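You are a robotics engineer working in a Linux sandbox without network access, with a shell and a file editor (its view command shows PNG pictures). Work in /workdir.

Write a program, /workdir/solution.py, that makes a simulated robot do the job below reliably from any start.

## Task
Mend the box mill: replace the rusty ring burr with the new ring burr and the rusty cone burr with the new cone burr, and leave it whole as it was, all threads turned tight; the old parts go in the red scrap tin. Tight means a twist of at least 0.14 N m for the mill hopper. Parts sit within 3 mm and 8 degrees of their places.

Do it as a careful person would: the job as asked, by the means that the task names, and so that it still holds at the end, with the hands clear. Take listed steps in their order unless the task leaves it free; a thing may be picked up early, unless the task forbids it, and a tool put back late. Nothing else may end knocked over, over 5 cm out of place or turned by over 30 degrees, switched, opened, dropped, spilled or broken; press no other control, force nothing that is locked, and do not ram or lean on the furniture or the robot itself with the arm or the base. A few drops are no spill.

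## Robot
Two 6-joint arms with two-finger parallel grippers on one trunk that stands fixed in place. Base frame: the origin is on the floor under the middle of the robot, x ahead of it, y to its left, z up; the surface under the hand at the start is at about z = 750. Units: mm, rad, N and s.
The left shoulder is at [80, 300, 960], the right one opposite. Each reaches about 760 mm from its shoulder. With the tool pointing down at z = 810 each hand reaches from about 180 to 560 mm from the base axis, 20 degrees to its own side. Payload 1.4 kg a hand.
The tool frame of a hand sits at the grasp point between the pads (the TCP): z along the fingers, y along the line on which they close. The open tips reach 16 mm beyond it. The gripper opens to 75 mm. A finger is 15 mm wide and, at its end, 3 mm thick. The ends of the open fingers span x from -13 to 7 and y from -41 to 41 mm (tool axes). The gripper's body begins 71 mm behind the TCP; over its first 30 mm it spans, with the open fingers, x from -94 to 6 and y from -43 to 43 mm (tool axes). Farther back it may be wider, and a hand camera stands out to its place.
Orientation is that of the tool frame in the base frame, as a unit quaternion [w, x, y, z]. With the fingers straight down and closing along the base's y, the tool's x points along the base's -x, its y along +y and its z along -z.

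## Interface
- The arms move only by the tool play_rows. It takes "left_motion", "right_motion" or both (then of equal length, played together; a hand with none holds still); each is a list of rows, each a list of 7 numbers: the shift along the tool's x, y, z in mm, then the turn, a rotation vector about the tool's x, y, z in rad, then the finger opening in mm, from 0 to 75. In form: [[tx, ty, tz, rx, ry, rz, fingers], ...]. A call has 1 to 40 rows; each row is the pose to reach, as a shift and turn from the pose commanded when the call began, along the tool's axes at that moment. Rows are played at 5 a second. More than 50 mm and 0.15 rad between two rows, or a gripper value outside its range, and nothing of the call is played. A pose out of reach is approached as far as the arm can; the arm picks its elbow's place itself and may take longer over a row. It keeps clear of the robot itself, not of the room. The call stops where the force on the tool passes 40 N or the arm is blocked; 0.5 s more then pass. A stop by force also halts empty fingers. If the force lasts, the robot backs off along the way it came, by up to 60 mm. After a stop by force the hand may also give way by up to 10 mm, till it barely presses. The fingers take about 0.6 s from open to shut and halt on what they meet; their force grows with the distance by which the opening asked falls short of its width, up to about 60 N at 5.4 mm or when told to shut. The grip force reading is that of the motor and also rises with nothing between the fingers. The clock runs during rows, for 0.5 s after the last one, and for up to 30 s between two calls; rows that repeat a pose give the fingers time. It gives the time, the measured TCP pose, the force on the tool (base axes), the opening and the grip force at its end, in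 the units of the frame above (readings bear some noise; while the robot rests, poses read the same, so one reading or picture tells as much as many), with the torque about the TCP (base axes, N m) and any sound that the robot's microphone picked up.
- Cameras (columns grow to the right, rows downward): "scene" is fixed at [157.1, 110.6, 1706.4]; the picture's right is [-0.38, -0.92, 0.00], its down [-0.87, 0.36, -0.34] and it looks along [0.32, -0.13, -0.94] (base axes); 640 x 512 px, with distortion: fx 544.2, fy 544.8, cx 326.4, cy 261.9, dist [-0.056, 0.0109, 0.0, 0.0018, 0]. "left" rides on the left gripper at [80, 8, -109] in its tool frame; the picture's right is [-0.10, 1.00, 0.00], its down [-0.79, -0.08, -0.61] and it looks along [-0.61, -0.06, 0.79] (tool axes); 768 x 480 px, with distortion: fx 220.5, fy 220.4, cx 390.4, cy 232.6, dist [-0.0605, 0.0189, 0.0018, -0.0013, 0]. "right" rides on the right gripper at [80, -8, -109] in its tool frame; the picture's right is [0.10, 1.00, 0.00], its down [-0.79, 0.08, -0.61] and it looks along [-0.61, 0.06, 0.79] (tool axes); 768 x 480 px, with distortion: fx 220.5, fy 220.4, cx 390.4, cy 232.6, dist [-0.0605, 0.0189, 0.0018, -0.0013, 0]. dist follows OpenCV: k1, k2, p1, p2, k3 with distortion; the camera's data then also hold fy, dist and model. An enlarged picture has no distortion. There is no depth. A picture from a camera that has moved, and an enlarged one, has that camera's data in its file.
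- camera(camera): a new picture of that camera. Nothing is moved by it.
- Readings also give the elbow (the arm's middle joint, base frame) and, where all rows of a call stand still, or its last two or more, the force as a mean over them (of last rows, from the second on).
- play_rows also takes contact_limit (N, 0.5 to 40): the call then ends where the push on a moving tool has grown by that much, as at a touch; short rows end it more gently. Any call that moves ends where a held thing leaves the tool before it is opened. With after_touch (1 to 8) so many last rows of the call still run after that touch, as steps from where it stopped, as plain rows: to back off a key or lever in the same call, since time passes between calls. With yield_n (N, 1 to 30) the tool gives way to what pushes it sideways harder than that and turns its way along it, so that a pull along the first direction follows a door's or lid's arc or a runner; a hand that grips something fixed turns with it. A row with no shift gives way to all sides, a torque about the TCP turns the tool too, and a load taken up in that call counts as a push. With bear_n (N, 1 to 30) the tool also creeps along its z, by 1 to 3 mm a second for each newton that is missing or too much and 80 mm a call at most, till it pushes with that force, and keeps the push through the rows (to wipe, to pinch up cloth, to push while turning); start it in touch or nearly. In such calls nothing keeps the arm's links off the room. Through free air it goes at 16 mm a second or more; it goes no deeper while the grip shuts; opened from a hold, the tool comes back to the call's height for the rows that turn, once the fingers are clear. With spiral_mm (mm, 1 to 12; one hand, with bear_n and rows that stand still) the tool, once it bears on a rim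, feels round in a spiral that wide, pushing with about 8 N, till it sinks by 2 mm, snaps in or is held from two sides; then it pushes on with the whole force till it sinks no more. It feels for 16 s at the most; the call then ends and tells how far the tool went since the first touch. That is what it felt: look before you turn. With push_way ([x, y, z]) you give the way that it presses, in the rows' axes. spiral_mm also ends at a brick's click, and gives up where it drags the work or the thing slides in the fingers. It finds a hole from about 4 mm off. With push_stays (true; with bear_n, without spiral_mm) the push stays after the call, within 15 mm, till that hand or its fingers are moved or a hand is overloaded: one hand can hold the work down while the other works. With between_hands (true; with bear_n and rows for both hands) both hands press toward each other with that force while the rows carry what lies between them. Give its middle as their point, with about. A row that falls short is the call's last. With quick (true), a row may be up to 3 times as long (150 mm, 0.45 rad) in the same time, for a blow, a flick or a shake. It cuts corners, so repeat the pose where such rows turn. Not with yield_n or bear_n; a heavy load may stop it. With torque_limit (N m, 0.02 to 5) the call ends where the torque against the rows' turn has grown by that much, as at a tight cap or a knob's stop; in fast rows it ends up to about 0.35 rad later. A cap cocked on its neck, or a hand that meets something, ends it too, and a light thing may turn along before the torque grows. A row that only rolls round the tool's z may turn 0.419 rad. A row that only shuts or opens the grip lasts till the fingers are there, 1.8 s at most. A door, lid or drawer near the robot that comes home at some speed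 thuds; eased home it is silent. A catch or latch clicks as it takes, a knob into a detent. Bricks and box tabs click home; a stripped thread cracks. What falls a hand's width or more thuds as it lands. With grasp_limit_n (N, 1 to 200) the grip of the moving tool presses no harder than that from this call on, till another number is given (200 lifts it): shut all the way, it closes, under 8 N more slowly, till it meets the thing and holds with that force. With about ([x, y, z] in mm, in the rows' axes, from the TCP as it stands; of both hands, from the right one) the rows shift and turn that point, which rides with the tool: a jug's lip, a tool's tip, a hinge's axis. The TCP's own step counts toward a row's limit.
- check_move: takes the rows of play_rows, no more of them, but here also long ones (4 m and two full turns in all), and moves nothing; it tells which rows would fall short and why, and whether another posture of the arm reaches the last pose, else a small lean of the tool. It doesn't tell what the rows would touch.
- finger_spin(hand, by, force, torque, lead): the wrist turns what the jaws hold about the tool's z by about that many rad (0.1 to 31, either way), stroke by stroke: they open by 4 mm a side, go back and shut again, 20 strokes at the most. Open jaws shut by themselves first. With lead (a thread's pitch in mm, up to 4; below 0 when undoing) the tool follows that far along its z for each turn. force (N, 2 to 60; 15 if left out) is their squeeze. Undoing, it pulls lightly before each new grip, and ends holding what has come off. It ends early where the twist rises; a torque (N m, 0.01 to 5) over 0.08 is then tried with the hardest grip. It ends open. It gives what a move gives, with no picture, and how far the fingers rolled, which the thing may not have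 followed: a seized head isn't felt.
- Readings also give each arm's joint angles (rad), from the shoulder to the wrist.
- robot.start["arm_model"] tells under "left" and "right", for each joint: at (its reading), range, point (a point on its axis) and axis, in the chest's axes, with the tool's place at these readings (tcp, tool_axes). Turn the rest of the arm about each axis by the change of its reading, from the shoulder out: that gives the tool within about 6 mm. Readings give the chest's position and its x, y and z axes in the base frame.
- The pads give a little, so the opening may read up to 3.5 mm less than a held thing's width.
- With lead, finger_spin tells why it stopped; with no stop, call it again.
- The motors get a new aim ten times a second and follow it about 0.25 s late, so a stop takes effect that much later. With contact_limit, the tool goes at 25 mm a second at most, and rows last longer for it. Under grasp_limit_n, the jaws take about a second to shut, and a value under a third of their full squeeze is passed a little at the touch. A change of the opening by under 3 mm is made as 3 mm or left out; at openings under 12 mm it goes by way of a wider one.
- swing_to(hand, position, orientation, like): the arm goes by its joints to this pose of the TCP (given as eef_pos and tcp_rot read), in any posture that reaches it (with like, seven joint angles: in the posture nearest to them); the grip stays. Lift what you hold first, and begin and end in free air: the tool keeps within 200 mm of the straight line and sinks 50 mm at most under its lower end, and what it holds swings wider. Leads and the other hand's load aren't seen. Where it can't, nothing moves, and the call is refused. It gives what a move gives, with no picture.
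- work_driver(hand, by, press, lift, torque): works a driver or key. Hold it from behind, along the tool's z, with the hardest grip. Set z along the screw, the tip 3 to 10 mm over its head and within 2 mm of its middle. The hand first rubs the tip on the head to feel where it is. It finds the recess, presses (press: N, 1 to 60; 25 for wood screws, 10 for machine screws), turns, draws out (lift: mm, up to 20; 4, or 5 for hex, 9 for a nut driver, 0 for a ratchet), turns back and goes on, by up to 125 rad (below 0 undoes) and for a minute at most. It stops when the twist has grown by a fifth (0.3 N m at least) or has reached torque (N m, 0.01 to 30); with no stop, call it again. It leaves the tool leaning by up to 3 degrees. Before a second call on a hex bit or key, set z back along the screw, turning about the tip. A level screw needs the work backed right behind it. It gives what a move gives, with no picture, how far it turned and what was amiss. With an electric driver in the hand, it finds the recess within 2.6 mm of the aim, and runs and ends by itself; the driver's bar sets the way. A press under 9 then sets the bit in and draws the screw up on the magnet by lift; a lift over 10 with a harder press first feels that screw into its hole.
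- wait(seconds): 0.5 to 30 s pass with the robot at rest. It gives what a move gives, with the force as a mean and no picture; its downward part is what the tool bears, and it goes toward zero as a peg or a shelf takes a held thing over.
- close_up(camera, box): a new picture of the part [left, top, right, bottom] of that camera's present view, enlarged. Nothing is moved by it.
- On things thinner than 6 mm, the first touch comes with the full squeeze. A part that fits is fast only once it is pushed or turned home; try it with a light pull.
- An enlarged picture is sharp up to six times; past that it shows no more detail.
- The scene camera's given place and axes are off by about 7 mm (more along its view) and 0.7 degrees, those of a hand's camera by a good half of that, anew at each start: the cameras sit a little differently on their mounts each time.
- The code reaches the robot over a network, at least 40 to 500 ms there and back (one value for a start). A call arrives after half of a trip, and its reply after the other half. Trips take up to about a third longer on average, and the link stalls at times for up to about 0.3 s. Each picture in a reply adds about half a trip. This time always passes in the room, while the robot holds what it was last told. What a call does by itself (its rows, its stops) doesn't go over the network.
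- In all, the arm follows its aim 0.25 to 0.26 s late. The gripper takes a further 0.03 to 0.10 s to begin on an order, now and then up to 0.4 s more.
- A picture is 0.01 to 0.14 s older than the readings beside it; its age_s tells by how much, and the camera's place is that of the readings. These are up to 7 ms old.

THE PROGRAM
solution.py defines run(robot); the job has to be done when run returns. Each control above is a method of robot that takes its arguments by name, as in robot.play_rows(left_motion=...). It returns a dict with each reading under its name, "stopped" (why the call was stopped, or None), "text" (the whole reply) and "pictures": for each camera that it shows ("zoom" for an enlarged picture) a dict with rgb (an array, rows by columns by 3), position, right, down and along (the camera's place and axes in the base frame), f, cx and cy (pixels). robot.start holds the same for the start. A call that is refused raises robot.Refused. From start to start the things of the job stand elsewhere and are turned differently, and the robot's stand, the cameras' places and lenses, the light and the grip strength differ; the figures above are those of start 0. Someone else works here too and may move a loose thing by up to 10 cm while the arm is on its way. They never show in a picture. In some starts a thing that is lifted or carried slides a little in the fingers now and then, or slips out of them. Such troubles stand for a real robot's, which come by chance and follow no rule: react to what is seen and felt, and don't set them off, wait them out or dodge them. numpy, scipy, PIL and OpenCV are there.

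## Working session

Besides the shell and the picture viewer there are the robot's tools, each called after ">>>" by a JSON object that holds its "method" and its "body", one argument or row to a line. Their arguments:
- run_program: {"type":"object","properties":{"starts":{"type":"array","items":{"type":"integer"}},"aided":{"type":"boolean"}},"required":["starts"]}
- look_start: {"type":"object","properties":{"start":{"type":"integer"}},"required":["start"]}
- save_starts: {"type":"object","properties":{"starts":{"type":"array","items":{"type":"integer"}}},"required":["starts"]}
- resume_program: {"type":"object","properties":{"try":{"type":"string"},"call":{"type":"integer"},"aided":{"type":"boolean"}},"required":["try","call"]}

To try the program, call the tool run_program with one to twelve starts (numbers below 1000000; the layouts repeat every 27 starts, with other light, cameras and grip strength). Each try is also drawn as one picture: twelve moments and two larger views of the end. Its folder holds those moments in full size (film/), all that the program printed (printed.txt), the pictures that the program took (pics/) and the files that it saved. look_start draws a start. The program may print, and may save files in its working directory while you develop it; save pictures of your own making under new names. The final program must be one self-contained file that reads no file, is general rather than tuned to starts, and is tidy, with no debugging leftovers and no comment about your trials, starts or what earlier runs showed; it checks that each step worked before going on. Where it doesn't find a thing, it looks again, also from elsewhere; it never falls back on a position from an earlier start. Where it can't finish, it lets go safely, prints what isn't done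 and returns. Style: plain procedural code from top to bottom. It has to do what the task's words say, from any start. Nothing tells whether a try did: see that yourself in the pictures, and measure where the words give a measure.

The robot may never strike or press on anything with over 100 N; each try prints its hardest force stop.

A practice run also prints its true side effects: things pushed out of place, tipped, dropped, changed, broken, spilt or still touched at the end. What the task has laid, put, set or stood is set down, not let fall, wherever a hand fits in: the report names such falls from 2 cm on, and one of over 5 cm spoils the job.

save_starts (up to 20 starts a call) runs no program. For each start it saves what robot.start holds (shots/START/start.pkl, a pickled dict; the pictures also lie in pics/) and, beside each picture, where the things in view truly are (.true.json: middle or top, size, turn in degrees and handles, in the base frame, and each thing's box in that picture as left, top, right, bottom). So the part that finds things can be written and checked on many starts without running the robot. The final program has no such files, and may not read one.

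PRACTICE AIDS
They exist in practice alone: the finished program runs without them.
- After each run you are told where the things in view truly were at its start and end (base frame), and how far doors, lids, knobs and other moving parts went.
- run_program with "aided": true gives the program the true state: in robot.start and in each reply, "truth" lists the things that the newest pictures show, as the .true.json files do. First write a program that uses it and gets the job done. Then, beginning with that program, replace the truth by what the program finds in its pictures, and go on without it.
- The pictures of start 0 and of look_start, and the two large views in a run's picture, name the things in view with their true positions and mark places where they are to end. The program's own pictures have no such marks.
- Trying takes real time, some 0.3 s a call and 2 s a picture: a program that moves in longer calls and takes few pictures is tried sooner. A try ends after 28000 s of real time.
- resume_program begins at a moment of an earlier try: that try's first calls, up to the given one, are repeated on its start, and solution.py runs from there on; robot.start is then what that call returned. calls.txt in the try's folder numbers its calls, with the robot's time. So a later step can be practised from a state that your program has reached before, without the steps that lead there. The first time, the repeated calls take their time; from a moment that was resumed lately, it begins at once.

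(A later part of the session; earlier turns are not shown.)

```bash
cd /workdir; cat src/c_edges.py src/d_fit.py
```

```text
# ---------------------------------------------------------------- edge models

def segment(a, b, n):
    """Points along a straight edge, each with its tangent."""
    a, b = np.array(a, float), np.array(b, float)
    return np.c_[a + np.outer((np.arange(n) + 0.5) / n, b - a), np.tile(unit(b - a), (n, 1))]


def circle(r, z, n, x=0.0):
    a = 2 * np.pi * (np.arange(n) + 0.5) / n
    return np.c_[x + r * np.cos(a), r * np.sin(a), np.full(n, z), -np.sin(a), np.cos(a), np.zeros(n)]


def flanks(r0, z0, r1, z1, n, eye, x=0.0):
    """The two outlines of an upright cylinder or cone."""
    foot = x * X
    ratio = (r0 + (r1 - r0) * (eye[2] - z0) / (z1 - z0)) / (norm((eye - foot)[:2]) + 1e-9)
    if abs(ratio) > 0.97:
        return np.zeros((0, 6))
    ways = [level(heading(eye - foot) + s * np.arccos(ratio)) for s in (1, -1)]
    return np.vstack([segment(foot + r0 * u + z0 * Z, foot + r1 * u + z1 * Z, n) for u in ways])


def fillet(r, z, radius, n, eye, x=0.0):
    """The outline of a cylinder's rounded top edge."""
    edge = circle(r - radius, z - radius, n, x)
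    across = unit(np.cross(edge[:, 3:], eye - edge[:, :3]))
    across *= np.sign((across[:, :2] * (edge[:, :2] - [x, 0])).sum(1))[:, None]
    edge[:, :3] += radius * across
    return edge[across[:, 2] > 0]


def slab(length, width, low, high, radius, corner, eye):
    """The outline of a flat box with rounded edges."""
    edges = []
    for k in range(4):
        u, v = level(k * np.pi / 2), level((k + 1) * np.pi / 2)
        out, along = (width / 2, length / 2) if k % 2 else (length / 2, width / 2)
        near = eye @ u > out
        core = (out - radius) * u + (low + radius if near else high - radius) * Z
        edge = segment(core - (along - corner) * v, core + (along - corner) * v, 24)
        across = unit(np.cross(v, core - eye))
        edge[:, :3] += radius * across * np.sign(across @ (u - Z if near else u + Z))
        edges.append(edge)
    return np.vstack(edges)


def facing(edge, eye):
    """That side of a circle round the z axis which faces the eye."""
    return edge[((eye[:2] - edge[:, :2]) * edge[:, :2]).sum(1) > 0]


def through(edge, eye, r, z):
    """The points that the eye sees through a round hole at height z."""
    crossing = edge[:, :3] + (eye - edge[:, :3]) * ((z - edge[:, 2]) / (eye[2] - edge[:, 2]))[:, None]
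    return edge[np.hypot(crossing[:, 0], crossing[:, 1]) < r - 0.5]


def in_sight(edges, eye, solids):
    edges = np.vstack(edges)
    return edges[~hidden(edges[:, :3], eye, solids)]


# ---------------------------------------------------------------- the things' shapes

def ring_edges(eye):
    top, mouth, foot, throat = circle(20.75, 20, 60), circle(16.55, 20, 60), circle(20.75, 1.2, 30), circle(13.6, 0, 30)
    sides = flanks(20.75, 3, 20.75, 18, 5, eye)
    if eye[2] > 22:
        return np.vstack([top, mouth, facing(foot, eye), through(throat, eye, 16.55, 20), sides])
    if eye[2] < -2:
        return np.vstack([facing(top, eye), circle(19.6, 0, 60), circle(13.6, 0, 60), sides])
    return np.vstack([facing(top, eye), facing(foot, eye), sides])


def cone_edges(eye):
    top, foot = circle(7.85, 34, 40), circle(11.6, 0, 20)
    sides = [flanks(7.85, 20, 7.85, 33, 6, eye), flanks(12, 1, 8.7, 16, 6, eye)]
    if eye[2] > 36:
        return np.vstack([top, circle(3.33, 34, 20), facing(foot, eye), *sides])
    if eye[2] < -2:
        return np.vstack([facing(top, eye), circle(11.6, 0, 40), circle(3.33, 0, 20), *sides])
    return np.vstack([facing(top, eye), facing(foot, eye), *sides])


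def hopper_edges(eye):
    top, foot, sides = circle(29, 50, 60), circle(29, 0, 40), flanks(29, 3, 29, 47, 12, eye)
    if eye[2] > 52:
        return np.vstack([top, circle(25.76, 50, 60), circle(7.9, 50, 16), facing(foot, eye), sides])
    return np.vstack([facing(top, eye), foot if eye[2] < -2 else facing(foot, eye), sides])


CRANK_CORE = faces([drum(8.8, 1, 8.8, 17), block((0, 74), (-4.3, 4.3), (0.8, 3)), drum(9.3, 8, 9.3, 26, 67)])
MILL_CORE = faces([block((-49.3, 49.3), (-49.3, 49.3), (76.5, 78.2)), block((-46, 46), (-46, 46), (8, 74)),
                   drum(2.5, 86, 2.5, 149), drum(27.9, 85, 27.9, 134.7)])


def crank_edges(eye):
    edges = [fillet(9.9, 19.6, 2.4, 40, eye), flanks(9.9, 4, 9.9, 17, 10, eye), facing(circle(9.9, 0, 24), eye),
             fillet(10.85, 29.9, 5.1, 30, eye, 67), flanks(10.85, 13, 10.85, 24, 8, eye, 67)]
    for y in (4.85, -4.85):
        z = 0.4 if eye[1] / y > 1 else 3.4
        edges.append(segment([13, y, z], [57, y, z], 24))
    return in_sight(edges, eye, CRANK_CORE)


def mill_edges(eye):
    """The box; with the hopper while that is screwed down, else with the seat and the spindle."""
    edges = [slab(102.1, 102.1, 75.05, 79.65, 1.5, 4, eye), slab(108, 108, 2.95, 13.05, 1.5, 7, eye)]
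    if S['thread'] == 0:
        edges += [circle(29, 135, 60), circle(25.76, 135, 60), flanks(29, 88, 29, 132, 12, eye)]
        return in_sight(edges, eye, MILL_CORE)
    edges += [circle(25.3, 93.3, 60), circle(21.05, 93.3, 60), flanks(2.97, 105, 2.97, 149, 14, eye), circle(1.8, 151.4, 8)]
    parts = [placed(model(name)['solids'], in_mill(S['poses'][name]), -0.7) for name in riders('mill')]
    return in_sight(edges, eye, np.vstack([MILL_CORE[:3], *parts]))


def tin_edges(eye):
    return slab(150, 120, 0, 28, 2.5, 16, eye)


def board_edges(eye):
    return slab(140, 90, 0, 16, 2.5, 5, eye)


def finger_edges(width):
    pieces = (((3.5, 0, 15.9), (-6.4, 0, 15.9), 12), ((-8.7, 0, 14), (-37.4, 0, -28), 24),
              ((6.6, 2.25, 14), (6.45, 5.9, -6), 20), ((6.4, 7.1, -12), (6.8, 18.4, -40), 20))
    return np.vstack([segment([x0, s * (width / 2 + y0), z0], [x1, s * (width / 2 + y1), z1], n)
                      for s in (1, -1) for (x0, y0, z0), (x1, y1, z1), n in pieces])


def hand_solids(width):
    """The gripper's body and the fingers in the tool frame, a little oversize."""
    lumps = [block((-95, 8), (-75, 75), (-160, -68))]
    for s in (1, -1):
        slices = [block((back, 7.8), (s * (width / 2 - 0.6), s * (width / 2 + out)), [z])
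                  for z, back, out in ((-71, -68, 33), (-9, -26, 7.8), (17, -8.5, 3))]
        lumps += [np.vstack(slices[:2]), np.vstack(slices[1:])]
    return faces(lumps)


def thing(edges, lumps, middle, **figures):
    return dict(edges=edges, solids=faces(lumps), corners=np.vstack(lumps), middle=np.array(middle, float), **figures)


# size: half the width of a close-up; sure: the least share of its edges that a picture must bear out.
# Big things: top is the half length, half width and height of what they carry parts on; period their symmetry.
# Parts: home and mouth are the heights in the mill where the foot ends and where it has to find its way in;
# width and gape the jaws' opening with and round the part; holds the points of its axis that may be gripped
# (height, and depth beyond the TCP); tilts the ways in which it comes to rest.
MODELS = {
    'mill': thing(mill_edges, [block((-55, 55), (-55, 55), (0, 80)), drum(25.3, 80, 25.3, 93.3), drum(3, 93, 3, 151.4)],
                  (0, 0, 70), size=85, sure=0.58, top=(51, 51, 80), period=90),
    'tin': thing(tin_edges, [block((-75, 75), (-60, 60), (0, 4))]
                 + [block((s * 69, s * 75), (-60, 60), (0, 28)) for s in (1, -1)]
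                 + [block((-75, 75), (s * 54, s * 60), (0, 28)) for s in (1, -1)],
                 (0, 0, 14), size=90, sure=0.6, top=(69, 54, 4), period=180),
    'board': thing(board_edges, [block((-70, 70), (-45, 45), (0, 16))],
                   (0, 0, 8), size=85, sure=0.6, top=(70, 45, 16), period=180),
    'ring': thing(ring_edges, [drum(20.75, 0, 20.75, 20)], (0, 0, 10), size=26, sure=0.45,
                  home=85, mouth=93.3, width=40.2, gape=62, holds=((17.5, 10), (13, 10)), tilts=(0, 90, 180)),
    'cone': thing(cone_edges, [drum(11.6, 0, 8.5, 18), drum(7.85, 18, 7.85, 34)], (0, 0, 17), size=22, sure=0.38,
                  home=85, mouth=151.4, width=13.6, gape=36, holds=((30, 10), (27, 14.5)), tilts=(0, 96.3)),
    'hopper': thing(hopper_edges, [drum(29, 0, 29, 50)], (0, 0, 25), size=42, sure=0.5,
                    home=89, mouth=111, width=55.8, gape=75, holds=((29, 10),), tilts=(0, 90, 180)),
    'crank': thing(crank_edges, [drum(9.9, 0, 9.9, 20), block((20, 75), (-5, 5), (0, 4)), drum(11, 4, 11, 30, 67)],
                   (30, 0, 10), size=50, sure=0.55,
                   home=141, mouth=151.4, width=18.3, gape=40, holds=((11.5, 10),), tilts=(0,))}
BIG = ('mill', 'tin', 'board')
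THREAD, PITCH = 4 * np.pi, 2.0  # the hopper's thread: its length as an angle, and its rise in one turn


def model(name):
    return MODELS[name.split()[-1]]


# ---------------------------------------------------------------- fitting models to pictures

def contrast(rgb):
    """Brightness and warmth, evened out for the light; colour counts most, since glints have none."""
    img = cv2.GaussianBlur(rgb.astype(np.float32), (0, 0), 0.8)
    light = cv2.GaussianBlur(img.mean(2), (0, 0), 6)[..., None]
    return np.dstack([0.6 * img.mean(2), 1.5 * (img[..., 0] - img[..., 2])]) * (110 / (light + 30))


def as_picture(data):
    """A picture with its camera's pose (columns right, down, along) and a copy for finding edges."""
    axes = np.array([data['right'], data['down'], data['along']], float).T
    pic = {key: data[key] for key in ('rgb', 'f', 'cx', 'cy')}
    pic.update(pose=(Rotation.from_matrix(axes).as_matrix(), np.array(data['position'], float)),
               fy=data.get('fy', data['f']), dist=data.get('dist'), img=contrast(data['rgb']))
    return pic


def project(pic, points):
    c = apply(inverse(pic['pose']), np.atleast_2d(points))
    x, y = (c[:, :2] / c[:, 2:].clip(min=1)).T
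    if pic['dist'] is not None:
        k1, k2, p1, p2, k3 = pic['dist']
        r2 = (x * x + y * y).clip(max=6)
        g = 1 + k1 * r2 + k2 * r2 ** 2 + k3 * r2 ** 3
        x, y = x * g + 2 * p1 * x * y + p2 * (r2 + 2 * x * x), y * g + p1 * (r2 + 2 * y * y) + 2 * p2 * x * y
    return np.c_[pic['cx'] + pic['f'] * x, pic['cy'] + pic['fy'] * y]


def px_per_mm(pic, point):
    return pic['f'] / max(30.0, (point - pic['pose'][1]) @ pic['pose'][0][:, 2])


def seen(pic, points):
    """Which points lie within the picture and aren't hidden."""
    uv = project(pic, points)
    ok = ((uv > 4) & (uv < np.array(pic['rgb'].shape[1::-1]) - 5)).all(1)
    return ok & ~hidden(points, pic['pose'][1], pic['blockers'])


def outline(pic, shape, pose):
    """The model's visible edge points, their pixels and the normals there."""
    edges = shape(apply(inverse(pose), pic['pose'][1]))
    edges = edges[seen(pic, apply(pose, edges[:, :3]))]
    points = apply(pose, edges[:, :3])
    uv = project(pic, points)
    along = unit(project(pic, points + 0.1 * edges[:, 3:] @ pose[0].T) - uv)
    return points, uv, np.c_[-along[:, 1], along[:, 0]]


def sample(img, uv):
    uv = uv.astype(np.float32)
    return cv2.remap(img, uv[..., 0], uv[..., 1], cv2.INTER_LINEAR, borderMode=cv2.BORDER_REPLICATE)


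def nearest_edges(pic, uv, normals, width, window):
    """For each point, the way along its normal to the likeliest edge, and how clear that edge is."""
    reach = int(max(2.5 * width, window)) + 3
    steps = np.arange(-reach, reach + 1.0)
    rays = uv[:, None] + normals[:, None] * steps[:, None]
    along = np.c_[-normals[:, 1], normals[:, 0]][:, None]
    profile = sum(sample(pic['img'], rays + k * along) for k in (-4, -2, 0, 2, 4)) / 5
    slope = np.linalg.norm(profile[:, 2:] - profile[:, :-2], axis=2) / 2
    left, mid, right = slope[:, :-2], slope[:, 1:-1], slope[:, 2:]
    peaks = ((mid > left) & (mid >= right)) * mid
    k = (peaks * np.exp(-0.5 * (steps[2:-2] / width) ** 2)).argmax(1)
    i = np.arange(len(k))
    a, b, c = left[i, k], mid[i, k], right[i, k]
    way = steps[2:-2][k] + (0.5 * (a - c) / np.minimum(a - 2 * b + c, -1e-6)).clip(-0.5, 0.5)
    return way, np.sqrt(peaks[i, k] / (mid.max(1) + 1e-3)) * b ** 2 / (b ** 2 + 9)


def stiffness(shift, turn, axes=np.eye(3)):
    """Inverse covariance of a pose with these spreads: mm along the base's axes, degrees about the given ones."""
    out = np.zeros((6, 6))
    out[:3, :3] = np.eye(3) / np.square(shift)
    out[3:, 3:] = axes / np.square(np.array(turn) * DEG) @ axes.T
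    return out


def fit(pics, shape, guess, spreads, widths):
    """Draw the model onto the pictures' edges, looking ever less widely for them.
    Gives the share of the model's visible edges that the pictures bear out, and the pose."""
    pose, prior = guess, stiffness(*spreads, guess[0])
    for width in widths:
        found = []
        for pic in pics:
            points, uv, normals = outline(pic, shape, pose)
            if len(points) < 5:
                continue
            scale = px_per_mm(pic, points.mean(0))
            spread = max(1.3, width * scale)
            push = np.array([((project(pic, points + 0.01 * e) - uv) * normals).sum(1) for e in (X, Y, Z)]).T * 100
            way, weight = nearest_edges(pic, uv, normals, spread, 2.5 * scale)
            found.append((np.c_[push, np.cross(points - pose[1], push)] / spread, way / spread, weight))
        if not found:
            return 0.0, guess
        rows, ways, weights = map(np.concatenate, zip(*found))
        step, pull = np.zeros(6), prior @ gap(pose, guess)
        for _ in range(5):
            miss = 2.5 * (ways - rows @ step)
            trusted = rows.T * weights / (1 + miss ** 2)
            step = np.linalg.solve(trusted @ rows + prior, trusted @ ways + pull)
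        pose = nudged(pose, step)
    return float((weights / (1 + (miss / 2) ** 4)).sum() / max(len(miss), 30)), pose


def edge_maps(img, scale, border):
    """For twelve directions, how much each pixel of the shrunken picture looks like such an edge."""
    small = cv2.resize(img, None, fx=scale, fy=scale, interpolation=cv2.INTER_AREA)
    gx, gy = cv2.Sobel(small, -1, 1, 0) / 8, cv2.Sobel(small, -1, 0, 1) / 8
    full = np.sqrt((gx ** 2 + gy ** 2).sum(2))
    maps = []
    for k in range(12):
        part = np.linalg.norm(gx * np.cos(k * 15 * DEG) + gy * np.sin(k * 15 * DEG), axis=2)
        score = (part / (full + 1e-3)) ** 6 * full / (full + 6)
        maps.append(np.pad(cv2.GaussianBlur(score.astype(np.float32), (0, 0), 0.7), border))
    return maps


def seek(pics, shape, poses, reach, grain, plane=np.eye(3)):
    """Slide each pose by up to reach along the plane's first two axes; gives (score, pose), the best first."""
    middle = np.mean([pose[1] for pose in poses], axis=0)
    steps = np.linspace(-reach, reach, 2 * int(reach / grain) + 3)
    shifts = np.dstack(np.meshgrid(steps, steps)).reshape(-1, 2) @ plane[:, :2].T
    votes, counts = np.zeros((len(poses), len(shifts))), np.zeros(len(poses))
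    for pic in pics:
        scale = min(1.0, 1 / (grain * px_per_mm(pic, middle)))
        r = int(1.5 * reach * px_per_mm(pic, middle) * scale) + 2
        maps = edge_maps(pic['img'], scale, r + 1)
        for i, pose in enumerate(poses):
            points, uv, normals = outline(pic, shape, pose)
            if len(points) < 5:
                continue
            total = np.zeros((2 * r + 1, 2 * r + 1), np.float32)
            kinds = np.rint(np.arctan2(normals[:, 1], normals[:, 0]) / (15 * DEG)).astype(int) % 12
            for (u, v), k in zip(np.rint((uv + 0.5) * scale + 0.5).astype(int), kinds):
                total += maps[k][v:v + 2 * r + 1, u:u + 2 * r + 1]
            moved = (project(pic, points.mean(0) + shifts) - project(pic, points.mean(0))) * scale
            votes[i] += sample(total, moved[None] + r)[0] * (abs(moved).max(1) <= r)
            counts[i] += len(points)
    scores = votes.max(1) / counts.clip(min=max(30, 0.5 * counts.max()))
    return [(scores[i], shifted(poses[i], shifts[votes[i].argmax()])) for i in np.argsort(-scores)]


def best(results):
    return max(results, key=lambda result: result[0])


def match(pic, shape, guesses, reach, grain, spreads, plane=np.eye(3)):
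    """The best fit among the guesses, each slid by up to reach: score and pose."""
    widths = grain * np.array([2, 2, 1.4, 1, 0.7, 0.4, 0.3, 0.3])
    return best(fit([pic], shape, pose, spreads, widths) for _, pose in seek([pic], shape, guesses, reach, grain, plane)[:3])
```

```bash
cd /workdir; cat src/e_state.py src/f_room.py
```

```text
# ---------------------------------------------------------------- where things are

def middle(name, pose=None):
    return apply(pose or S['poses'][name], model(name)['middle'])


def holder(name):
    return next((hand for hand, (held, _) in S['held'].items() if held == name), None)


def outside(name, point):
    """How far the point is beyond the top of a big thing, seen from above."""
    return (abs(apply(inverse(S['poses'][name]), point)[:2]) - model(name)['top'][:2]).max()


def riders(name):
    """The parts that lie on or in this thing."""
    if name not in BIG or name not in S['poses']:
        return []
    return [part for part, pose in S['poses'].items()
            if part not in BIG and not holder(part) and outside(name, pose[1]) < 0]


def in_mill(pose):
    return chain(inverse(S['poses']['mill']), pose)


def on_spindle(name):
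    pose = in_mill(S['poses'][name])
    return norm(pose[1][:2]) < 15 and 82 < pose[1][2] < 155 and lean(pose) < 30 * DEG


def note(name, pose):
    """Take down where a thing has been seen; what lies on it or in it has gone along."""
    if name in BIG and name in S['poses']:
        old = S['poses'][name]
        turn = heading(pose[0][:, 0]) - heading(old[0][:, 0])
        pose = pose[0] @ rot((wrap(turn, model(name)['period'] * DEG) - turn) * Z), pose[1]
        for part in riders(name):
            S['poses'][part] = chain(pose, chain(inverse(old), S['poses'][part]))
    S['poses'][name] = pose
    S['unsure'].discard(name)


def solids_about(skip=(), margin=0.0):
    """The solids of all things at rest whose places are known."""
    return [placed(model(name)['solids'], pose, margin) for name, pose in S['poses'].items()
            if name not in skip and not holder(name) and (name in BIG or name not in S['unsure'])]


def levelled(pose):
    return rot(heading(pose[0][:, 0]) * Z), pose[1] * [1, 1, 0] + TABLE * Z


def resting(name, R, point):
    """The part turned by R, with its middle over the point and its lowest corner at that height."""
    return R, point - R @ model(name)['middle'] * [1, 1, 0] - (model(name)['corners'] @ R[2]).min() * Z


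def overturned(name, pose):
    return turned(pose, rot(np.pi * pose[0][:, 0]), middle(name, pose))


# ---------------------------------------------------------------- keeping clear

BODY = faces([block((-200, 178), (-478, 478), (815, 858))]
             + [drum(50, 850, 50, 1100) + [60, 300 * side, 0] for side in SIDE.values()])
TABLE_TOP = faces([block((-2000, 2000), (-2000, 2000), (0, TABLE))])
HOVER = 40  # the hand waits this far over its goal while it looks
ALOFT = 167  # with its foot at this height over the mill's, a part clears the spindle


def hand_balls(width):
    """The hand as balls (x, y, z, radius) in the tool frame; all but the fingertips have a margin."""
    balls = [(x, y, z, 17) for x in (-84, -57, -31, -4) for y in (-32, -11, 11, 32) for z in (-82, -94)]
    balls += [(-44, 0, -125, 36), (-44, 0, -160, 36), (10, 0, -135, 12), (35, 0, -130, 12), (60, 0, -125, 12), (88, 0, -119, 27)]
    for z, back, thick in ((14.5, -7.5, 3), (12.5, -9.7, 3), (9, -12, 3.6), (4, -15.5, 4.6), (-2, -19.6, 6), (-10, -25, 8),
                           (-20, -32, 12), (-33, -43, 18), (-48, -62, 24), (-62, -88, 28)):
        front = 5.5 if z > 14 else 7
        for x in np.linspace(back + thick / 2, front - thick / 2, 5):
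            balls += [(x, s * (width + thick) / 2, z, thick / 2) for s in (1, -1)]
    return np.array(balls, float)


def load_balls(name, grip):
    points = apply(grip, np.vstack([model(name)['corners'], np.zeros(3)]))
    return np.c_[points, np.zeros(len(points))]


def arm_balls(hand, pose, balls):
    """The balls of the hand in this pose, with those of forearm and wrist, in the base frame."""
    (_, elbow, fore, wrist), R = linkage(hand, joints_for(hand, pose))
    arm = np.vstack([np.linspace(elbow, fore, 6), wrist, wrist + 55 * R[:, 0]])
    return np.vstack([np.c_[apply(pose, balls[:, :3]), balls[:, 3]], np.c_[arm, np.full(len(arm), 44)]])


def fence(points, margin, slope=0.0):
    """A solid round these points, wider by the margin, and by the slope with height."""
    ways = np.array([level(k * np.pi / 7) for k in range(14)])
    return np.c_[ways - slope * Z, slope * TABLE - margin - (ways @ np.transpose(points)).max(1)][None]


def obstacles(hand, skip=()):
    """The solids that this arm must keep out of; the first is the known room, which it must keep in."""
    other, = set(SIDE) - {hand}
    known = [S['poses'][name][1] for name in BIG if name in S['poses']]
    known += [shoulder + 160 * level(swing) for shoulder in SHOULDER.values() for swing in (-0.7, 0, 0.7, np.pi)]
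    idle = arm_balls(other, tool(other), hand_balls(75))
    extent = np.c_[(idle[:, :3] - idle[:, 3:]).min(0), (idle[:, :3] + idle[:, 3:]).max(0)]
    return np.vstack([fence(known, 140, 0.3), TABLE_TOP, BODY, faces([block(*extent)]), *solids_about(skip)])


def clearances(hand, pose, balls, solids):
    balls = arm_balls(hand, pose, balls)
    away = distances(solids, balls[:, :3])
    away[0] *= -1
    return (away - balls[:, 3]).min(1)


def crowding(hand, pose, balls, solids):
    """How near the arm comes to things in this pose: zero in the open, infinite at a touch."""
    room = clearances(hand, pose, balls, solids)
    return (4 / room - 0.08).clip(min=0).sum() if room.min() > 1 else np.inf


def raised(hand, pose, height):
    """The pose lifted toward this height, and drawn in or out as far as the arm needs for that."""
    outward = level(bearing(hand, pose[1]))
    steps = np.array([up * Z + out * outward for up in np.linspace(0, max(height - pose[1][2], 0), 8)
                      for out in range(-250, 110, 10)])
    cost = abs(steps @ outward) - 3 * steps[:, 2] + 10 * strain(hand, shifted(pose, steps)).clip(max=100)
    return shifted(pose, steps[cost.argmin()])


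def route(hand, start, goal, height):
    """Up, across by the joints and down; a corner is given twice, or the arm would cut it."""
    first, last = raised(hand, start, height), raised(hand, goal, height)
    a, b = (joints_for(hand, pose) + S['offsets'][hand] for pose in (first, last))
    fine = [forward(hand, q) for q in np.linspace(a, b, 21)]
    steps = np.array([gap(*pair) for pair in zip(fine, fine[1:])]) / np.repeat([40, 0.13], 3)
    n = int(20 * np.linalg.norm(steps.reshape(-1, 3), axis=1).max()) + 1
    return line(start, first, 30) + [forward(hand, q) for q in np.linspace(a, b, n + 1)] + line(last, goal, 30)


def lookout(hand, swing=0.0, tilt=0.35):
    return pointing(swing, tilt), SHOULDER[hand] + 40 * Z + 290 * level(swing)


def travel(hand, goal):
    """Take the tool to the goal by the lowest way that keeps clear; the other arm first gets out of the way."""
    if S['busy'] != hand:
        travel(S['busy'], lookout(S['busy']))
        S['busy'] = hand
    start, solids = tool(hand), obstacles(hand)
    if norm(gap(start, goal) / np.repeat([5, 0.03], 3)) < 1:
        return
    if np.isnan([joints_for(hand, start), joints_for(hand, goal)]).any():
        raise Trouble('a pose is out of reach')
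    balls = np.vstack([hand_balls(opening(hand)), hand_balls(max(S['fingers'][hand], opening(hand)))]
                      + [load_balls(*S['held'][hand]) for _ in S['held'].keys() & {hand}])
    ends = np.minimum(*(clearances(hand, pose, balls, solids) for pose in (start, goal)))
    for margin in (30, 12):
        for rise in range(0, 260, 25):
            poses = route(hand, start, goal, max(start[1][2], goal[1][2]) + rise)
            fine = (pose for a, b in zip([start] + poses, poses) for pose in line(a, b, 15, 0.07))
            if all(slack(joints_for(hand, pose)) > 0
                   and (clearances(hand, pose, balls, solids) > np.minimum(ends - 2, margin)).all() for pose in fine):
                dbg('travel', hand, goal[1], 'rise', rise, 'margin', margin, 'rows', len(poses))
                follow(hand, poses)
                return
    raise Trouble('the %s arm finds no clear way' % hand)


def look_at(hand, point, away, yaw=0.0, tilt=0.2):
    """Go where the camera has a free view of the point: the fingers aim at it, as near to this attitude as may be."""
    ahead, solids = bearing(hand, point), obstacles(hand)
    balls = np.vstack([hand_balls(75)] + [load_balls(*S['held'][hand]) for _ in S['held'].keys() & {hand}])
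    screens = [placed(BODY, IDENTITY, -12)] + [s for s in solids_about() if distances(s, point[None]).min() > 20]
    views = []
    for tip in np.arange(-50, 55, 5) * DEG:
        for turn in (0, -0.4, 0.4, -0.8, 0.8, -1.3, 1.3):
            R = rot(-tip * level(ahead + np.pi / 2)) @ pointing(ahead + yaw + turn, tilt)
            for more in (0, 30, 60, 100):
                pose = R, point - (away + more) * R[:, 2]
                views.append((6 * tip ** 2 + 2 * turn ** 2 + more / 60 + strain(hand, pose), pose))
    for cost, pose in sorted(views, key=lambda view: view[0]):
        if cost < np.inf and clearances(hand, pose, balls, solids).min() > 20:
            if not hidden(point[None], chain(pose, S['mount'][hand])[1], np.vstack(screens))[0]:
                if hand not in S['held']:
                    S['fingers'][hand] = 75.0
                travel(hand, pose)
                return
    raise Trouble('the %s hand has no view of a place' % hand)
```

```bash
cd /workdir; cat src/g_see.py src/h_plan.py
```

```text
# ---------------------------------------------------------------- looking

def mounted(hand, pic, skip):
    """Give the picture its camera's true pose, and note all that blocks its view but the things to skip."""
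    here = tool(hand)
    blockers = [placed(hand_solids(opening(hand)), here), placed(BODY, IDENTITY, -15), *solids_about(skip, -2)]
    if hand in S['held'] and S['held'][hand][0] not in skip:
        name, grip = S['held'][hand]
        blockers.append(placed(model(name)['solids'], chain(here, grip), 1))
    return dict(pic, pose=chain(here, S['mount'][hand]), blockers=np.vstack(blockers))


def close_up(hand, point, half, skip=()):
    """An enlarged picture that takes in half a width of so many mm round the point."""
    view = mounted(hand, S['views'][hand], skip)
    rows, columns = view['rgb'].shape[:2]
    slant = unit(point - view['pose'][1]) @ view['pose'][0][:, 2]
    reach = np.clip(half * px_per_mm(view, point) / max(slant, 0.5), rows / 12, rows / 2) * np.array([columns / rows, 1])
    centre = np.clip(project(view, point)[0], reach, [columns, rows] - reach)
    box = [int(round(v)) for v in (*(centre - reach), *(centre + reach))]
    return mounted(hand, as_picture(act('close_up', camera=hand, box=box)['pictures']['zoom']), skip)


def measure_mount(hand):
    """Find the camera's true place on the hand from its view of the open fingers."""
    pic = close_up(hand, tool(hand)[1], 40)
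    pic.update(pose=S['mount'][hand], blockers=np.zeros((0, 14, 4)))
    edges, axes = finger_edges(opening(hand)), pic['pose'][0]
    guesses = [shifted(IDENTITY, depth * axes[:, 2]) for depth in range(-16, 17, 2)]
    score, pose = match(pic, lambda eye: edges, guesses, 14, 0.5, (4, 0.3), axes)
    dbg('mount', hand, score, pose[1])
    if score > S['mount score'][hand]:
        S['mount'][hand], S['mount score'][hand] = chain(inverse(pose), S['mount'][hand]), score


def measure_roughly(hand, name, pose):
    """A big thing's score and pose, where the arm's own pose may be some degrees off."""
    pic = close_up(hand, middle(name, pose), model(name)['size'] + 35, [name] + riders(name))
    guesses = [turned(shifted(pose, rise * Z), rot(yaw * DEG * Z), pose[1])
               for yaw in (-10, -5, 0, 5, 10) for rise in (-14, 0, 14)]
    score, found = match(pic, model(name)['edges'], guesses, 38, 1.5, (30, 5))
    dbg_fit('rough', name, pic, score, pose, found)
    return score, found


def measure(hand, name, reach, flip=False):
    """A thing's score and pose in a close-up of where it is thought to be."""
    shape, pose = model(name), S['poses'][name]
    pic = close_up(hand, middle(name), shape['size'] + reach / 2, [name] + riders(name))
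    if name in BIG:
        guesses = [turned(levelled(pose), rot(yaw * DEG * Z), pose[1]) for yaw in (-4, 0, 4)]
        score, found = match(pic, shape['edges'], guesses, reach, 1, (4, (0.6, 0.6, 3)))
    else:
        guesses = [shifted(pose, rise * Z) for rise in (-3, 0, 3)] + [overturned(name, pose)] * flip
        spreads = (4, 4, 2), (4, 4, 5 if name == 'crank' else 1e-3)
        score, found = match(pic, shape['edges'], guesses, reach, 0.7, spreads)
    dbg_fit('measure', name, pic, score, pose, found)
    return score, found


def sight(hand, name, reach):
    """Make sure that a thing is where it is thought to be, and take its pose anew."""
    score, pose = measure(hand, name, reach)
    if score < model(name)['sure']:
        S['unsure'].add(name)
        raise Trouble('the %s is not where it was' % name)
    note(name, pose)


def see_held(hand):
    """Measure how the part sits in the fingers; it may have slid or swung."""
    name, grip = S['held'][hand]
    shape, pose = model(name), chain(tool(hand), grip)
    pic = close_up(hand, middle(name, pose), shape['size'] + 8, [name])
    spreads, axes = (2, (3, 3, 3 if name == 'crank' else 1e-3)), pic['pose'][0]
    score, found = match(pic, shape['edges'], [pose], 4, 0.6, spreads, axes)
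    closing, pads = tool(hand)[0][:, 1], apply(tool(hand), 8 * Z)
    guesses = [shifted(turned(pose, rot(swing * DEG * closing), pads), -sunk * Z)
               for swing in range(-24, 25, 8) for sunk in (0, 4, 8)] + [overturned(name, pose)] * (name == 'new ring')
    other, slid = match(pic, shape['edges'], guesses, 6, 0.6, spreads, axes)
    if other > score + 0.05:
        score, found = other, slid
    dbg_fit('held', name, pic, score, pose, found)
    if score > shape['sure'] - 0.05:
        S['held'][hand], S['poses'][name] = (name, chain(inverse(tool(hand)), found)), found


# ---------------------------------------------------------------- finding the big things

GRID = np.dstack([*np.mgrid[40:760:4, -720:720:4], np.full((180, 360), TABLE)])
LOOKOUTS = (('left', 0, 0.35), ('right', 0, 0.35), ('right', -0.7, 0), ('right', 0.7, 0.35), ('left', -0.7, 0.35),
            ('left', 0.7, 0), ('left', -0.5, 0), ('right', 0.5, 0), ('right', -0.4, 0.35), ('left', 0.4, 0.35))


def likeness(pic, name):
    """How much each point of the table looks like the red tin or the pale board; for the mill, what is in view."""
    points = (GRID + 15 * Z).reshape(-1, 3)
    in_view = seen(pic, points).reshape(180, 360)
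    rgb = sample(pic['rgb'].astype(np.float32), project(pic, points).reshape(180, 360, 2)) + 1
    (r, g, b), light = np.moveaxis(rgb, 2, 0) / rgb.sum(2), rgb.sum(2) / np.median(rgb.sum(2)[in_view])
    return in_view * {'tin': (r - g - 1.5 * (g - b) - 0.05) / 0.15,
                      'board': np.minimum(2 * g - r - b + 0.03, g - b - 0.04) / 0.04 * (light - 0.7).clip(0, 0.4) / 0.4,
                      'mill': np.ones_like(r)}[name].clip(0, 1)


def apart(results, name, distance, count):
    """The first so many of these (score, pose) that differ from each other."""
    kept = []
    for score, pose in results:
        if all(norm(middle(name, pose) - middle(name, other)) > distance or pose[0][:, 2] @ other[0][:, 2] < 0.9
               for _, other in kept):
            kept.append((score, pose))
        if len(kept) == count:
            break
    return kept


def spot(hand, wide, name):
    """Look for a big thing in a wide picture, and make sure of it in a close-up."""
    shape, colour = model(name), likeness(wide, name)
    likely = (cv2.dilate(cv2.blur(colour, (17, 17)), np.ones((19, 19))) > 0.35) & (GRID[..., 0] < 700)
    guesses = [(rot(yaw * DEG * Z), tile) for tile in GRID[9::18, 9::18][likely[9::18, 9::18]]
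               for yaw in range(0, shape['period'], 10)]
    if not guesses:
        return
    fits = []
    for _, guess in apart(seek([wide], shape['edges'], guesses, 45, 2.5), name, 40, 6):
        ray = guess[1] - wide['pose'][1]
        variants = [turned(shifted(guess, depth * ray), rot(yaw * DEG * Z), guess[1] + depth * ray)
                    for yaw in (-5, 0, 5) for depth in (-0.08, 0, 0.08)]
        score, pose = match(wide, shape['edges'], variants, 15, 2, (30, (3, 3, 6)))
        tint = colour[np.linalg.norm(GRID - guess[1], axis=2) < 40].sum() / 314
        dbg('  spot', name, score, tint, pose[1], lean(pose) / DEG)
        if score > 0.5 and tint > 0.35:
            fits.append((score, pose))
    for _, guess in sorted(fits, key=lambda result: -result[0])[:2]:
        score, pose = measure_roughly(hand, name, guess)
        in_view = seen(wide, apply(pose, shape['edges'](apply(inverse(pose), wide['pose'][1]))[:, :3])).mean()
        if score > shape['sure'] + 0.05 and in_view > 0.6 and lean(pose) < 10 * DEG and abs(pose[1][2] - TABLE) < 45:
            note(name, levelled(turned(pose, between(pose[0][:, 2], Z), wide['pose'][1])))
            return


def survey():
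    """Look round from on high until the mill, the tin and the board are all found."""
    for hand, swing, tilt in LOOKOUTS:
        if S['unsure'] & set(BIG):
            travel(hand, lookout(hand, swing, tilt))
            wide = mounted(hand, as_picture(act('camera', camera=hand)['pictures'][hand]), set(S['poses']) - {
                name for name, _ in S['held'].values()})
            for name in BIG:
                if name in S['unsure']:
                    spot(hand, wide, name)
    for name in S['unsure'] & set(BIG):
        raise Trouble('the %s is nowhere to be seen' % name)


def nearest_hand(point, hands):
    return min(hands, key=lambda hand: span(hand, point))


def inspect(name):
    """Go and have a good look at a big thing."""
    hand = nearest_hand(middle(name), S['calibrated'])
    look_at(hand, middle(name), 160)
    score, pose = measure_roughly(hand, name, levelled(S['poses'][name]))
    if score < model(name)['sure']:
        S['unsure'].add(name)
        raise Trouble('the %s is not where it was' % name)
    note(name, levelled(pose))


# ---------------------------------------------------------------- calibrating the arms

def solve_offsets(hand, sightings, start):
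    """The joints' offsets and the thing's pose that best explain some sightings of it, and the worst miss.
    A sighting holds the joint readings and the camera's pose in the thing's frame."""
    offsets, pose = np.zeros(6), start
    prior = 1 / np.square([0.8 * DEG, 1.5 * DEG, 1.5 * DEG, 3 * DEG, 2 * DEG, 3 * DEG, 30, 30, 1.5, 10 * DEG])
    for _ in range(5):
        normal, pull, misses = np.diag(prior), -prior * np.r_[offsets, gap(start, pose)[[0, 1, 2, 5]]], []
        for q, camera in sightings:
            seen_at, here = chain(chain(pose, camera), inverse(S['mount'][hand])), forward(hand, q + offsets)
            by_joints = [gap(here, forward(hand, q + offsets + 1e-5 * e)) / 1e-5 for e in np.eye(6)]
            by_thing = [*np.eye(6)[:3], np.r_[np.cross(Z, seen_at[1] - pose[1]), Z]]
            rows, weight = np.vstack([by_joints, -np.array(by_thing)]), stiffness(1.4, 0.25)
            misses.append(gap(here, seen_at))
            normal, pull = normal + rows @ weight @ rows.T, pull + rows @ weight @ misses[-1]
        step = np.linalg.solve(normal, pull)
        offsets, pose = offsets + step[:6], nudged(pose, np.r_[step[6:9], 0, 0, step[9]])
    return offsets, pose, max(norm(miss[:3]) for miss in misses)


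def calibrate(hand, name):
    """The joints read some degrees wrong: learn by how much from four views of a big thing."""
    sightings = []
    for yaw, tilt in ((0, 0.1), (-1, 0.4), (0, 0.6), (1, 0.2)):
        look_at(hand, middle(name), 150, yaw, tilt)
        if S['mount score'][hand] < 0.72:
            measure_mount(hand)
        score, pose = measure_roughly(hand, name, S['poses'][name])
        if score > model(name)['sure']:
            sightings.append((joints(hand), chain(inverse(pose), chain(tool(hand), S['mount'][hand]))))
            S['offsets'][hand], pose, miss = solve_offsets(hand, sightings, S['poses'][name])
            note(name, levelled(pose))
            dbg('offsets', hand, S['offsets'][hand] / DEG, 'miss', miss, pose[1])
        elif not sightings:
            break
    if len(sightings) < 3 or miss > 5 or S['mount score'][hand] < 0.55:
        S['offsets'][hand] = np.zeros(6)
        S['unsure'].add(name)
        raise Trouble('the views of the %s do not agree' % name)
    S['calibrated'].append(hand)


# ---------------------------------------------------------------- finding the parts

def rests(name, point):
    """The poses in which a part may have come to rest about this point of the table."""
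    beyond = {big: outside(big, point) for big in BIG}
    floors = [model(big)['top'][2] for big in BIG if beyond[big] < 20] + [0] * (min(beyond.values()) > -15)
    ways = [(floor, tilt, yaw * DEG) for floor in floors for tilt in model(name)['tilts']
            for yaw in range(0, 360, 6 if name == 'crank' else 20 if tilt % 180 else 360)]
    if model(name) is MODELS['ring'] and -25 < beyond['board'] < 35:
        ways += [(0, 38, yaw) for yaw in np.arange(0, 360, 30) * DEG if level(yaw) @ (point - S['poses']['board'][1]) > 0]
    if norm((point - S['poses']['mill'][1])[:2]) < 30:
        ways += [(height, tilt, yaw) for height in {model(name)['home'], model(name)['mouth'] - 2}
                 for _, tilt, yaw in ways if tilt == 0]
    return [resting(name, rot(yaw * Z) @ rot(tilt * DEG * Y), point + floor * Z) for floor, tilt, yaw in ways]


def candidates(name, pics, centre):
    """The poses within a hand's length of the centre where these pictures most likely show the part."""
    edges = model(name)['edges']
    tiles = [centre + [x, y, 0] for x in range(-160, 161, 40) for y in range(-160, 161, 40) if np.hypot(x, y) < 170]
    others = [middle(other) for other in S['poses'] if other not in BIG and other not in S['unsure']]
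    slid = [(score, pose) for score, pose in seek(pics, edges, [pose for tile in tiles for pose in rests(name, tile)], 24, 1.2)
            if on_mill_axis(pose) or all(norm(middle(name, pose) - point) > 20 for point in others)]
    results = []
    for votes, guess in apart(slid, name, 8, 12):
        _, pose = fit(pics, edges, guess, (3, 8), (2, 1.4, 1.4, 1, 1))
        counts = [len(outline(pic, edges, pose)[0]) for pic in pics]
        scores = [fit([pic], edges, pose, (1, 1), (0.8, 0.5, 0.3, 0.3))[0] for pic in pics]
        results.append((votes + np.dot(scores, counts) / max(sum(counts), 1), pose))
    dbg('  candidates', name, *[np.r_[score, middle(name, pose), lean(pose) / DEG]
                                for score, pose in apart(sorted(results, key=lambda r: -r[0]), name, 8, 4)])
    return [pose for _, pose in apart(sorted(results, key=lambda result: -result[0]), name, 8, 3)]


def on_mill_axis(pose):
    return norm(in_mill(pose)[1][:2]) < 15 and in_mill(pose)[1][2] > 82


def search(name):
    """Look for a part from three sides: round where it was last, then farther afield."""
    for big in BIG:
        if outside(big, S['poses'][name][1]) < 60:
            inspect(big)
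    last, sure = S['poses'][name], model(name)['sure']
    for k, out in enumerate((0, 0, 170, 170, 170, 170)):
        centre = levelled(last)[1] + out * level(k * np.pi / 2)
        hand, pics, results = nearest_hand(centre, S['calibrated']), [], []
        if not 150 < span(hand, centre) < 700:
            continue
        for yaw in (-0.8, 0.8, 0) if k != 1 else (0.4, -1.2, 1.2):
            look_at(hand, centre + 20 * Z, 150, yaw, 0.25)
            pics.append(close_up(hand, centre + 20 * Z, 150, [name]))
        for S['poses'][name] in candidates(name, pics, centre):
            try:
                look_at(hand, middle(name), 80)
            except Trouble:
                continue
            results.append(measure(hand, name, 12, flip=name == 'new ring'))
            if results[-1][0] > sure + 0.15:
                break
        S['poses'][name] = last
        if results and best(results)[0] > sure:
            note(name, best(results)[1])
            return
    raise Trouble('the %s is nowhere to be seen' % name)


# ---------------------------------------------------------------- choosing grips and places
# A grip is the part's pose in the tool frame.  A goal is 'mill', 'tin', 'table' (upright) or 'side' (lying).

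SPINS = np.array([rot(yaw * DEG * Z) for yaw in range(0, 360, 10)])


def tightness(hand, name, grip=None):
    """A measure for poses of the tool: how crowded it is round this part and on the way up; with a grip, the part counts too."""
    solids, fingers = obstacles(hand, [name]), hand_balls(model(name)['gape'])
    loaded = np.vstack([fingers, load_balls(name, grip)]) if grip else fingers
    return lambda pose: max(crowding(hand, shifted(pose, rise * Z), balls, solids)
                            for rise, balls in ((0, fingers), (12, loaded), (HOVER, fingers)))


def easiest(hand, poses, costs, rise, tight):
    """Among the tool's poses, the one that is easiest to take and to leave upward: cost and pose."""
    costs = costs + np.maximum(strain(hand, poses), strain(hand, shifted(poses, rise * Z)))
    R, p = np.broadcast_to(poses[0], costs.shape + (3, 3)), np.broadcast_to(poses[1], costs.shape + (3,))
    least, choice, tried = np.inf, None, 0
    for i in zip(*np.unravel_index(np.argsort(costs, axis=None)[:500], costs.shape)):
        if costs[i] >= least or tried > 60:
            break
        cost = costs[i] + tight((R[i], p[i]))
        tried += cost < np.inf
        if cost < least:
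            least, choice = cost, (R[i], p[i])
    return least, choice


def lift_for(name):
    return max(ALOFT - in_mill(S['poses'][name])[1][2], 0) if on_spindle(name) else HOVER


def grips(hand, name):
    """For each slant of the fingers to the part's axis, the easiest way to take it as it lies: (cost, grip)."""
    pose, tight, ways = S['poses'][name], tightness(hand, name), []
    if name == 'crank':
        rounds = [SPINS[[k]] for k in range(36) if abs(wrap(k, 18)) <= 4]
    else:
        rounds = [rot(heading(pose[0][2]) * Z) @ SPINS]
    for spins in rounds:
        for slant in range(-175, 185, 5):
            R = pose[0] @ spins @ pointing(0, slant * DEG)
            R = R[(R[:, 2, 2] < -0.5) & (abs(R[:, 2, 1]) < 0.45)]
            for k, (height, depth) in enumerate(model(name)['holds'] if len(R) else ()):
                poses = R, apply(pose, height * Z) - depth * R[:, :, 2]
                cost, choice = easiest(hand, poses, 0.2 * k + 6 * R[:, 2, 1] ** 2, lift_for(name), tight)
                if choice:
                    ways.append((cost, chain(inverse(choice), pose)))
    return ways


def table_spots(name, taker):
    """Free points of the table near the things on it, and how ill each would suit the hand that comes for the part."""
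    points = GRID[::5, ::5].reshape(-1, 3)
    near = distances(fence([S['poses'][big][1] for big in BIG], 170 - model(name)['size']), points)[0] < -40
    free = distances(np.vstack(solids_about([name])), points + 3 * Z).min(0) - model(name)['size']
    ok, away = near & (free > 12) & (points[:, 0] > 240), span(taker, points)
    costs = 30 / free.clip(12, 60) + ((away - 350) / 120) ** 2 + 4 * (abs(away - 345) > 110)
    return points[ok], costs[ok]


def choose_place(hand, name, grip, goal, taker):
    """The easiest pose in which to leave the part at that goal: its cost, and the pose or None."""
    shape, closing, hold = model(name), grip[0][1], inverse(grip)
    if goal == 'mill':
        if hand != S['worker'] or -hold[0][2, 2] < np.cos(33 * DEG):
            return np.inf, None
        mill = S['poses']['mill']
        R = mill[0] @ (S['crank turn'][None] if name == 'crank' else SPINS)
        feet, costs, rise, tight = apply(mill, shape['home'] * Z), 0, ALOFT - shape['home'], tightness(hand, name)
    else:
        tilts = {'tin': shape['tilts'], 'table': (0,), 'side': shape['tilts'][1:2]}[goal]
        leans = (0, -10, 10, -18, 18) if name != 'crank' else (0,)
        ways = [(6 * (off * DEG) ** 2, spin @ rot((tilt + off) * DEG * closing))
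                for tilt in {*tilts, *np.negative(tilts)} for off in leans for spin in SPINS]
        if goal == 'tin':
            points = apply(S['poses']['tin'], [[x, y, 4] for x in range(-44, 45, 11) for y in range(-30, 31, 10)])
            costs, across = np.zeros(len(points)), level(bearing(hand, points.mean(0)) + np.pi / 2)
            ways += [(cost + 6 * tip ** 2, rot(-tip * across) @ R) for cost, R in ways if not cost for tip in (0.2, 0.4, 0.6)]
        else:
            points, costs = table_spots(name, taker if goal == 'table' else hand)
        ways = [(cost, resting(name, R, np.zeros(3))) for cost, R in ways if (R @ hold[0])[2, 2] < -0.5]
        if not ways or not len(points):
            return np.inf, None
        R = np.array([pose[0] for _, pose in ways])[:, None]
        feet = np.array([pose[1] for _, pose in ways])[:, None] + points
        costs = np.array([cost for cost, _ in ways])[:, None] + costs
        if goal == 'side':
            costs = costs + 5 * (1 + (R[..., :2, 2] * unit((points - SHOULDER[hand])[:, :2])).sum(-1))
        rise, tight = HOVER, tightness(hand, name, grip)
    cost, choice = easiest(hand, (R @ hold[0], feet + R @ hold[1]), costs, rise, tight)
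    return cost, choice and chain(choice, grip)


def plan(name, aim):
    """The next move of a part toward its aim: hand, grip, goal and the part's pose there."""
    taker = nearest_hand(middle('tin'), S['calibrated']) if aim == 'tin' else S['worker']
    if holder(name):
        ways = [(0, holder(name), S['held'][holder(name)][1])]
    else:
        ways = [(cost, hand, grip) for hand in S['calibrated'] for cost, grip in grips(hand, name)]
    for goal in dict.fromkeys((aim, 'table', 'side')):
        least, move = np.inf, None
        for cost, hand, grip in sorted(ways, key=lambda way: way[0]):
            if cost + 0.7 < least:
                more, pose = choose_place(hand, name, grip, goal, taker)
                if cost + more < least:
                    least, move = cost + more, (hand, grip, goal, pose)
        if move:
            dbg_plan(name, least, *move)
            return move
    raise Trouble('no hand can move the %s' % name)


def hopper_stroke(hand, way):
    """The widest easy turn of the hand round the hopper: the tool's first pose in the mill's frame, and the angle."""
    mill, tight = S['poses']['mill'], tightness(hand, 'hopper')
    ahead = bearing(hand, mill[1]) - heading(mill[0][:, 0])
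    for half in range(100, 10, -10):
        for tilt in (10, 15, 20, 25, 30):
            turns = [pointing(ahead + way * yaw * DEG, tilt * DEG) for yaw in range(-half, half + 1, 10)]
            poses = [(R, 116 * Z - 10 * R[:, 2]) for R in turns]
            if all(strain(hand, shifted(chain(mill, pose), rise * Z)) < 1.2 and tight(chain(mill, pose)) < 3
                   for pose in poses for rise in (0, HOVER)):
                dbg('stroke', half, tilt)
                return poses[0], 2 * half * DEG
    raise Trouble('the hopper is out of reach')
```

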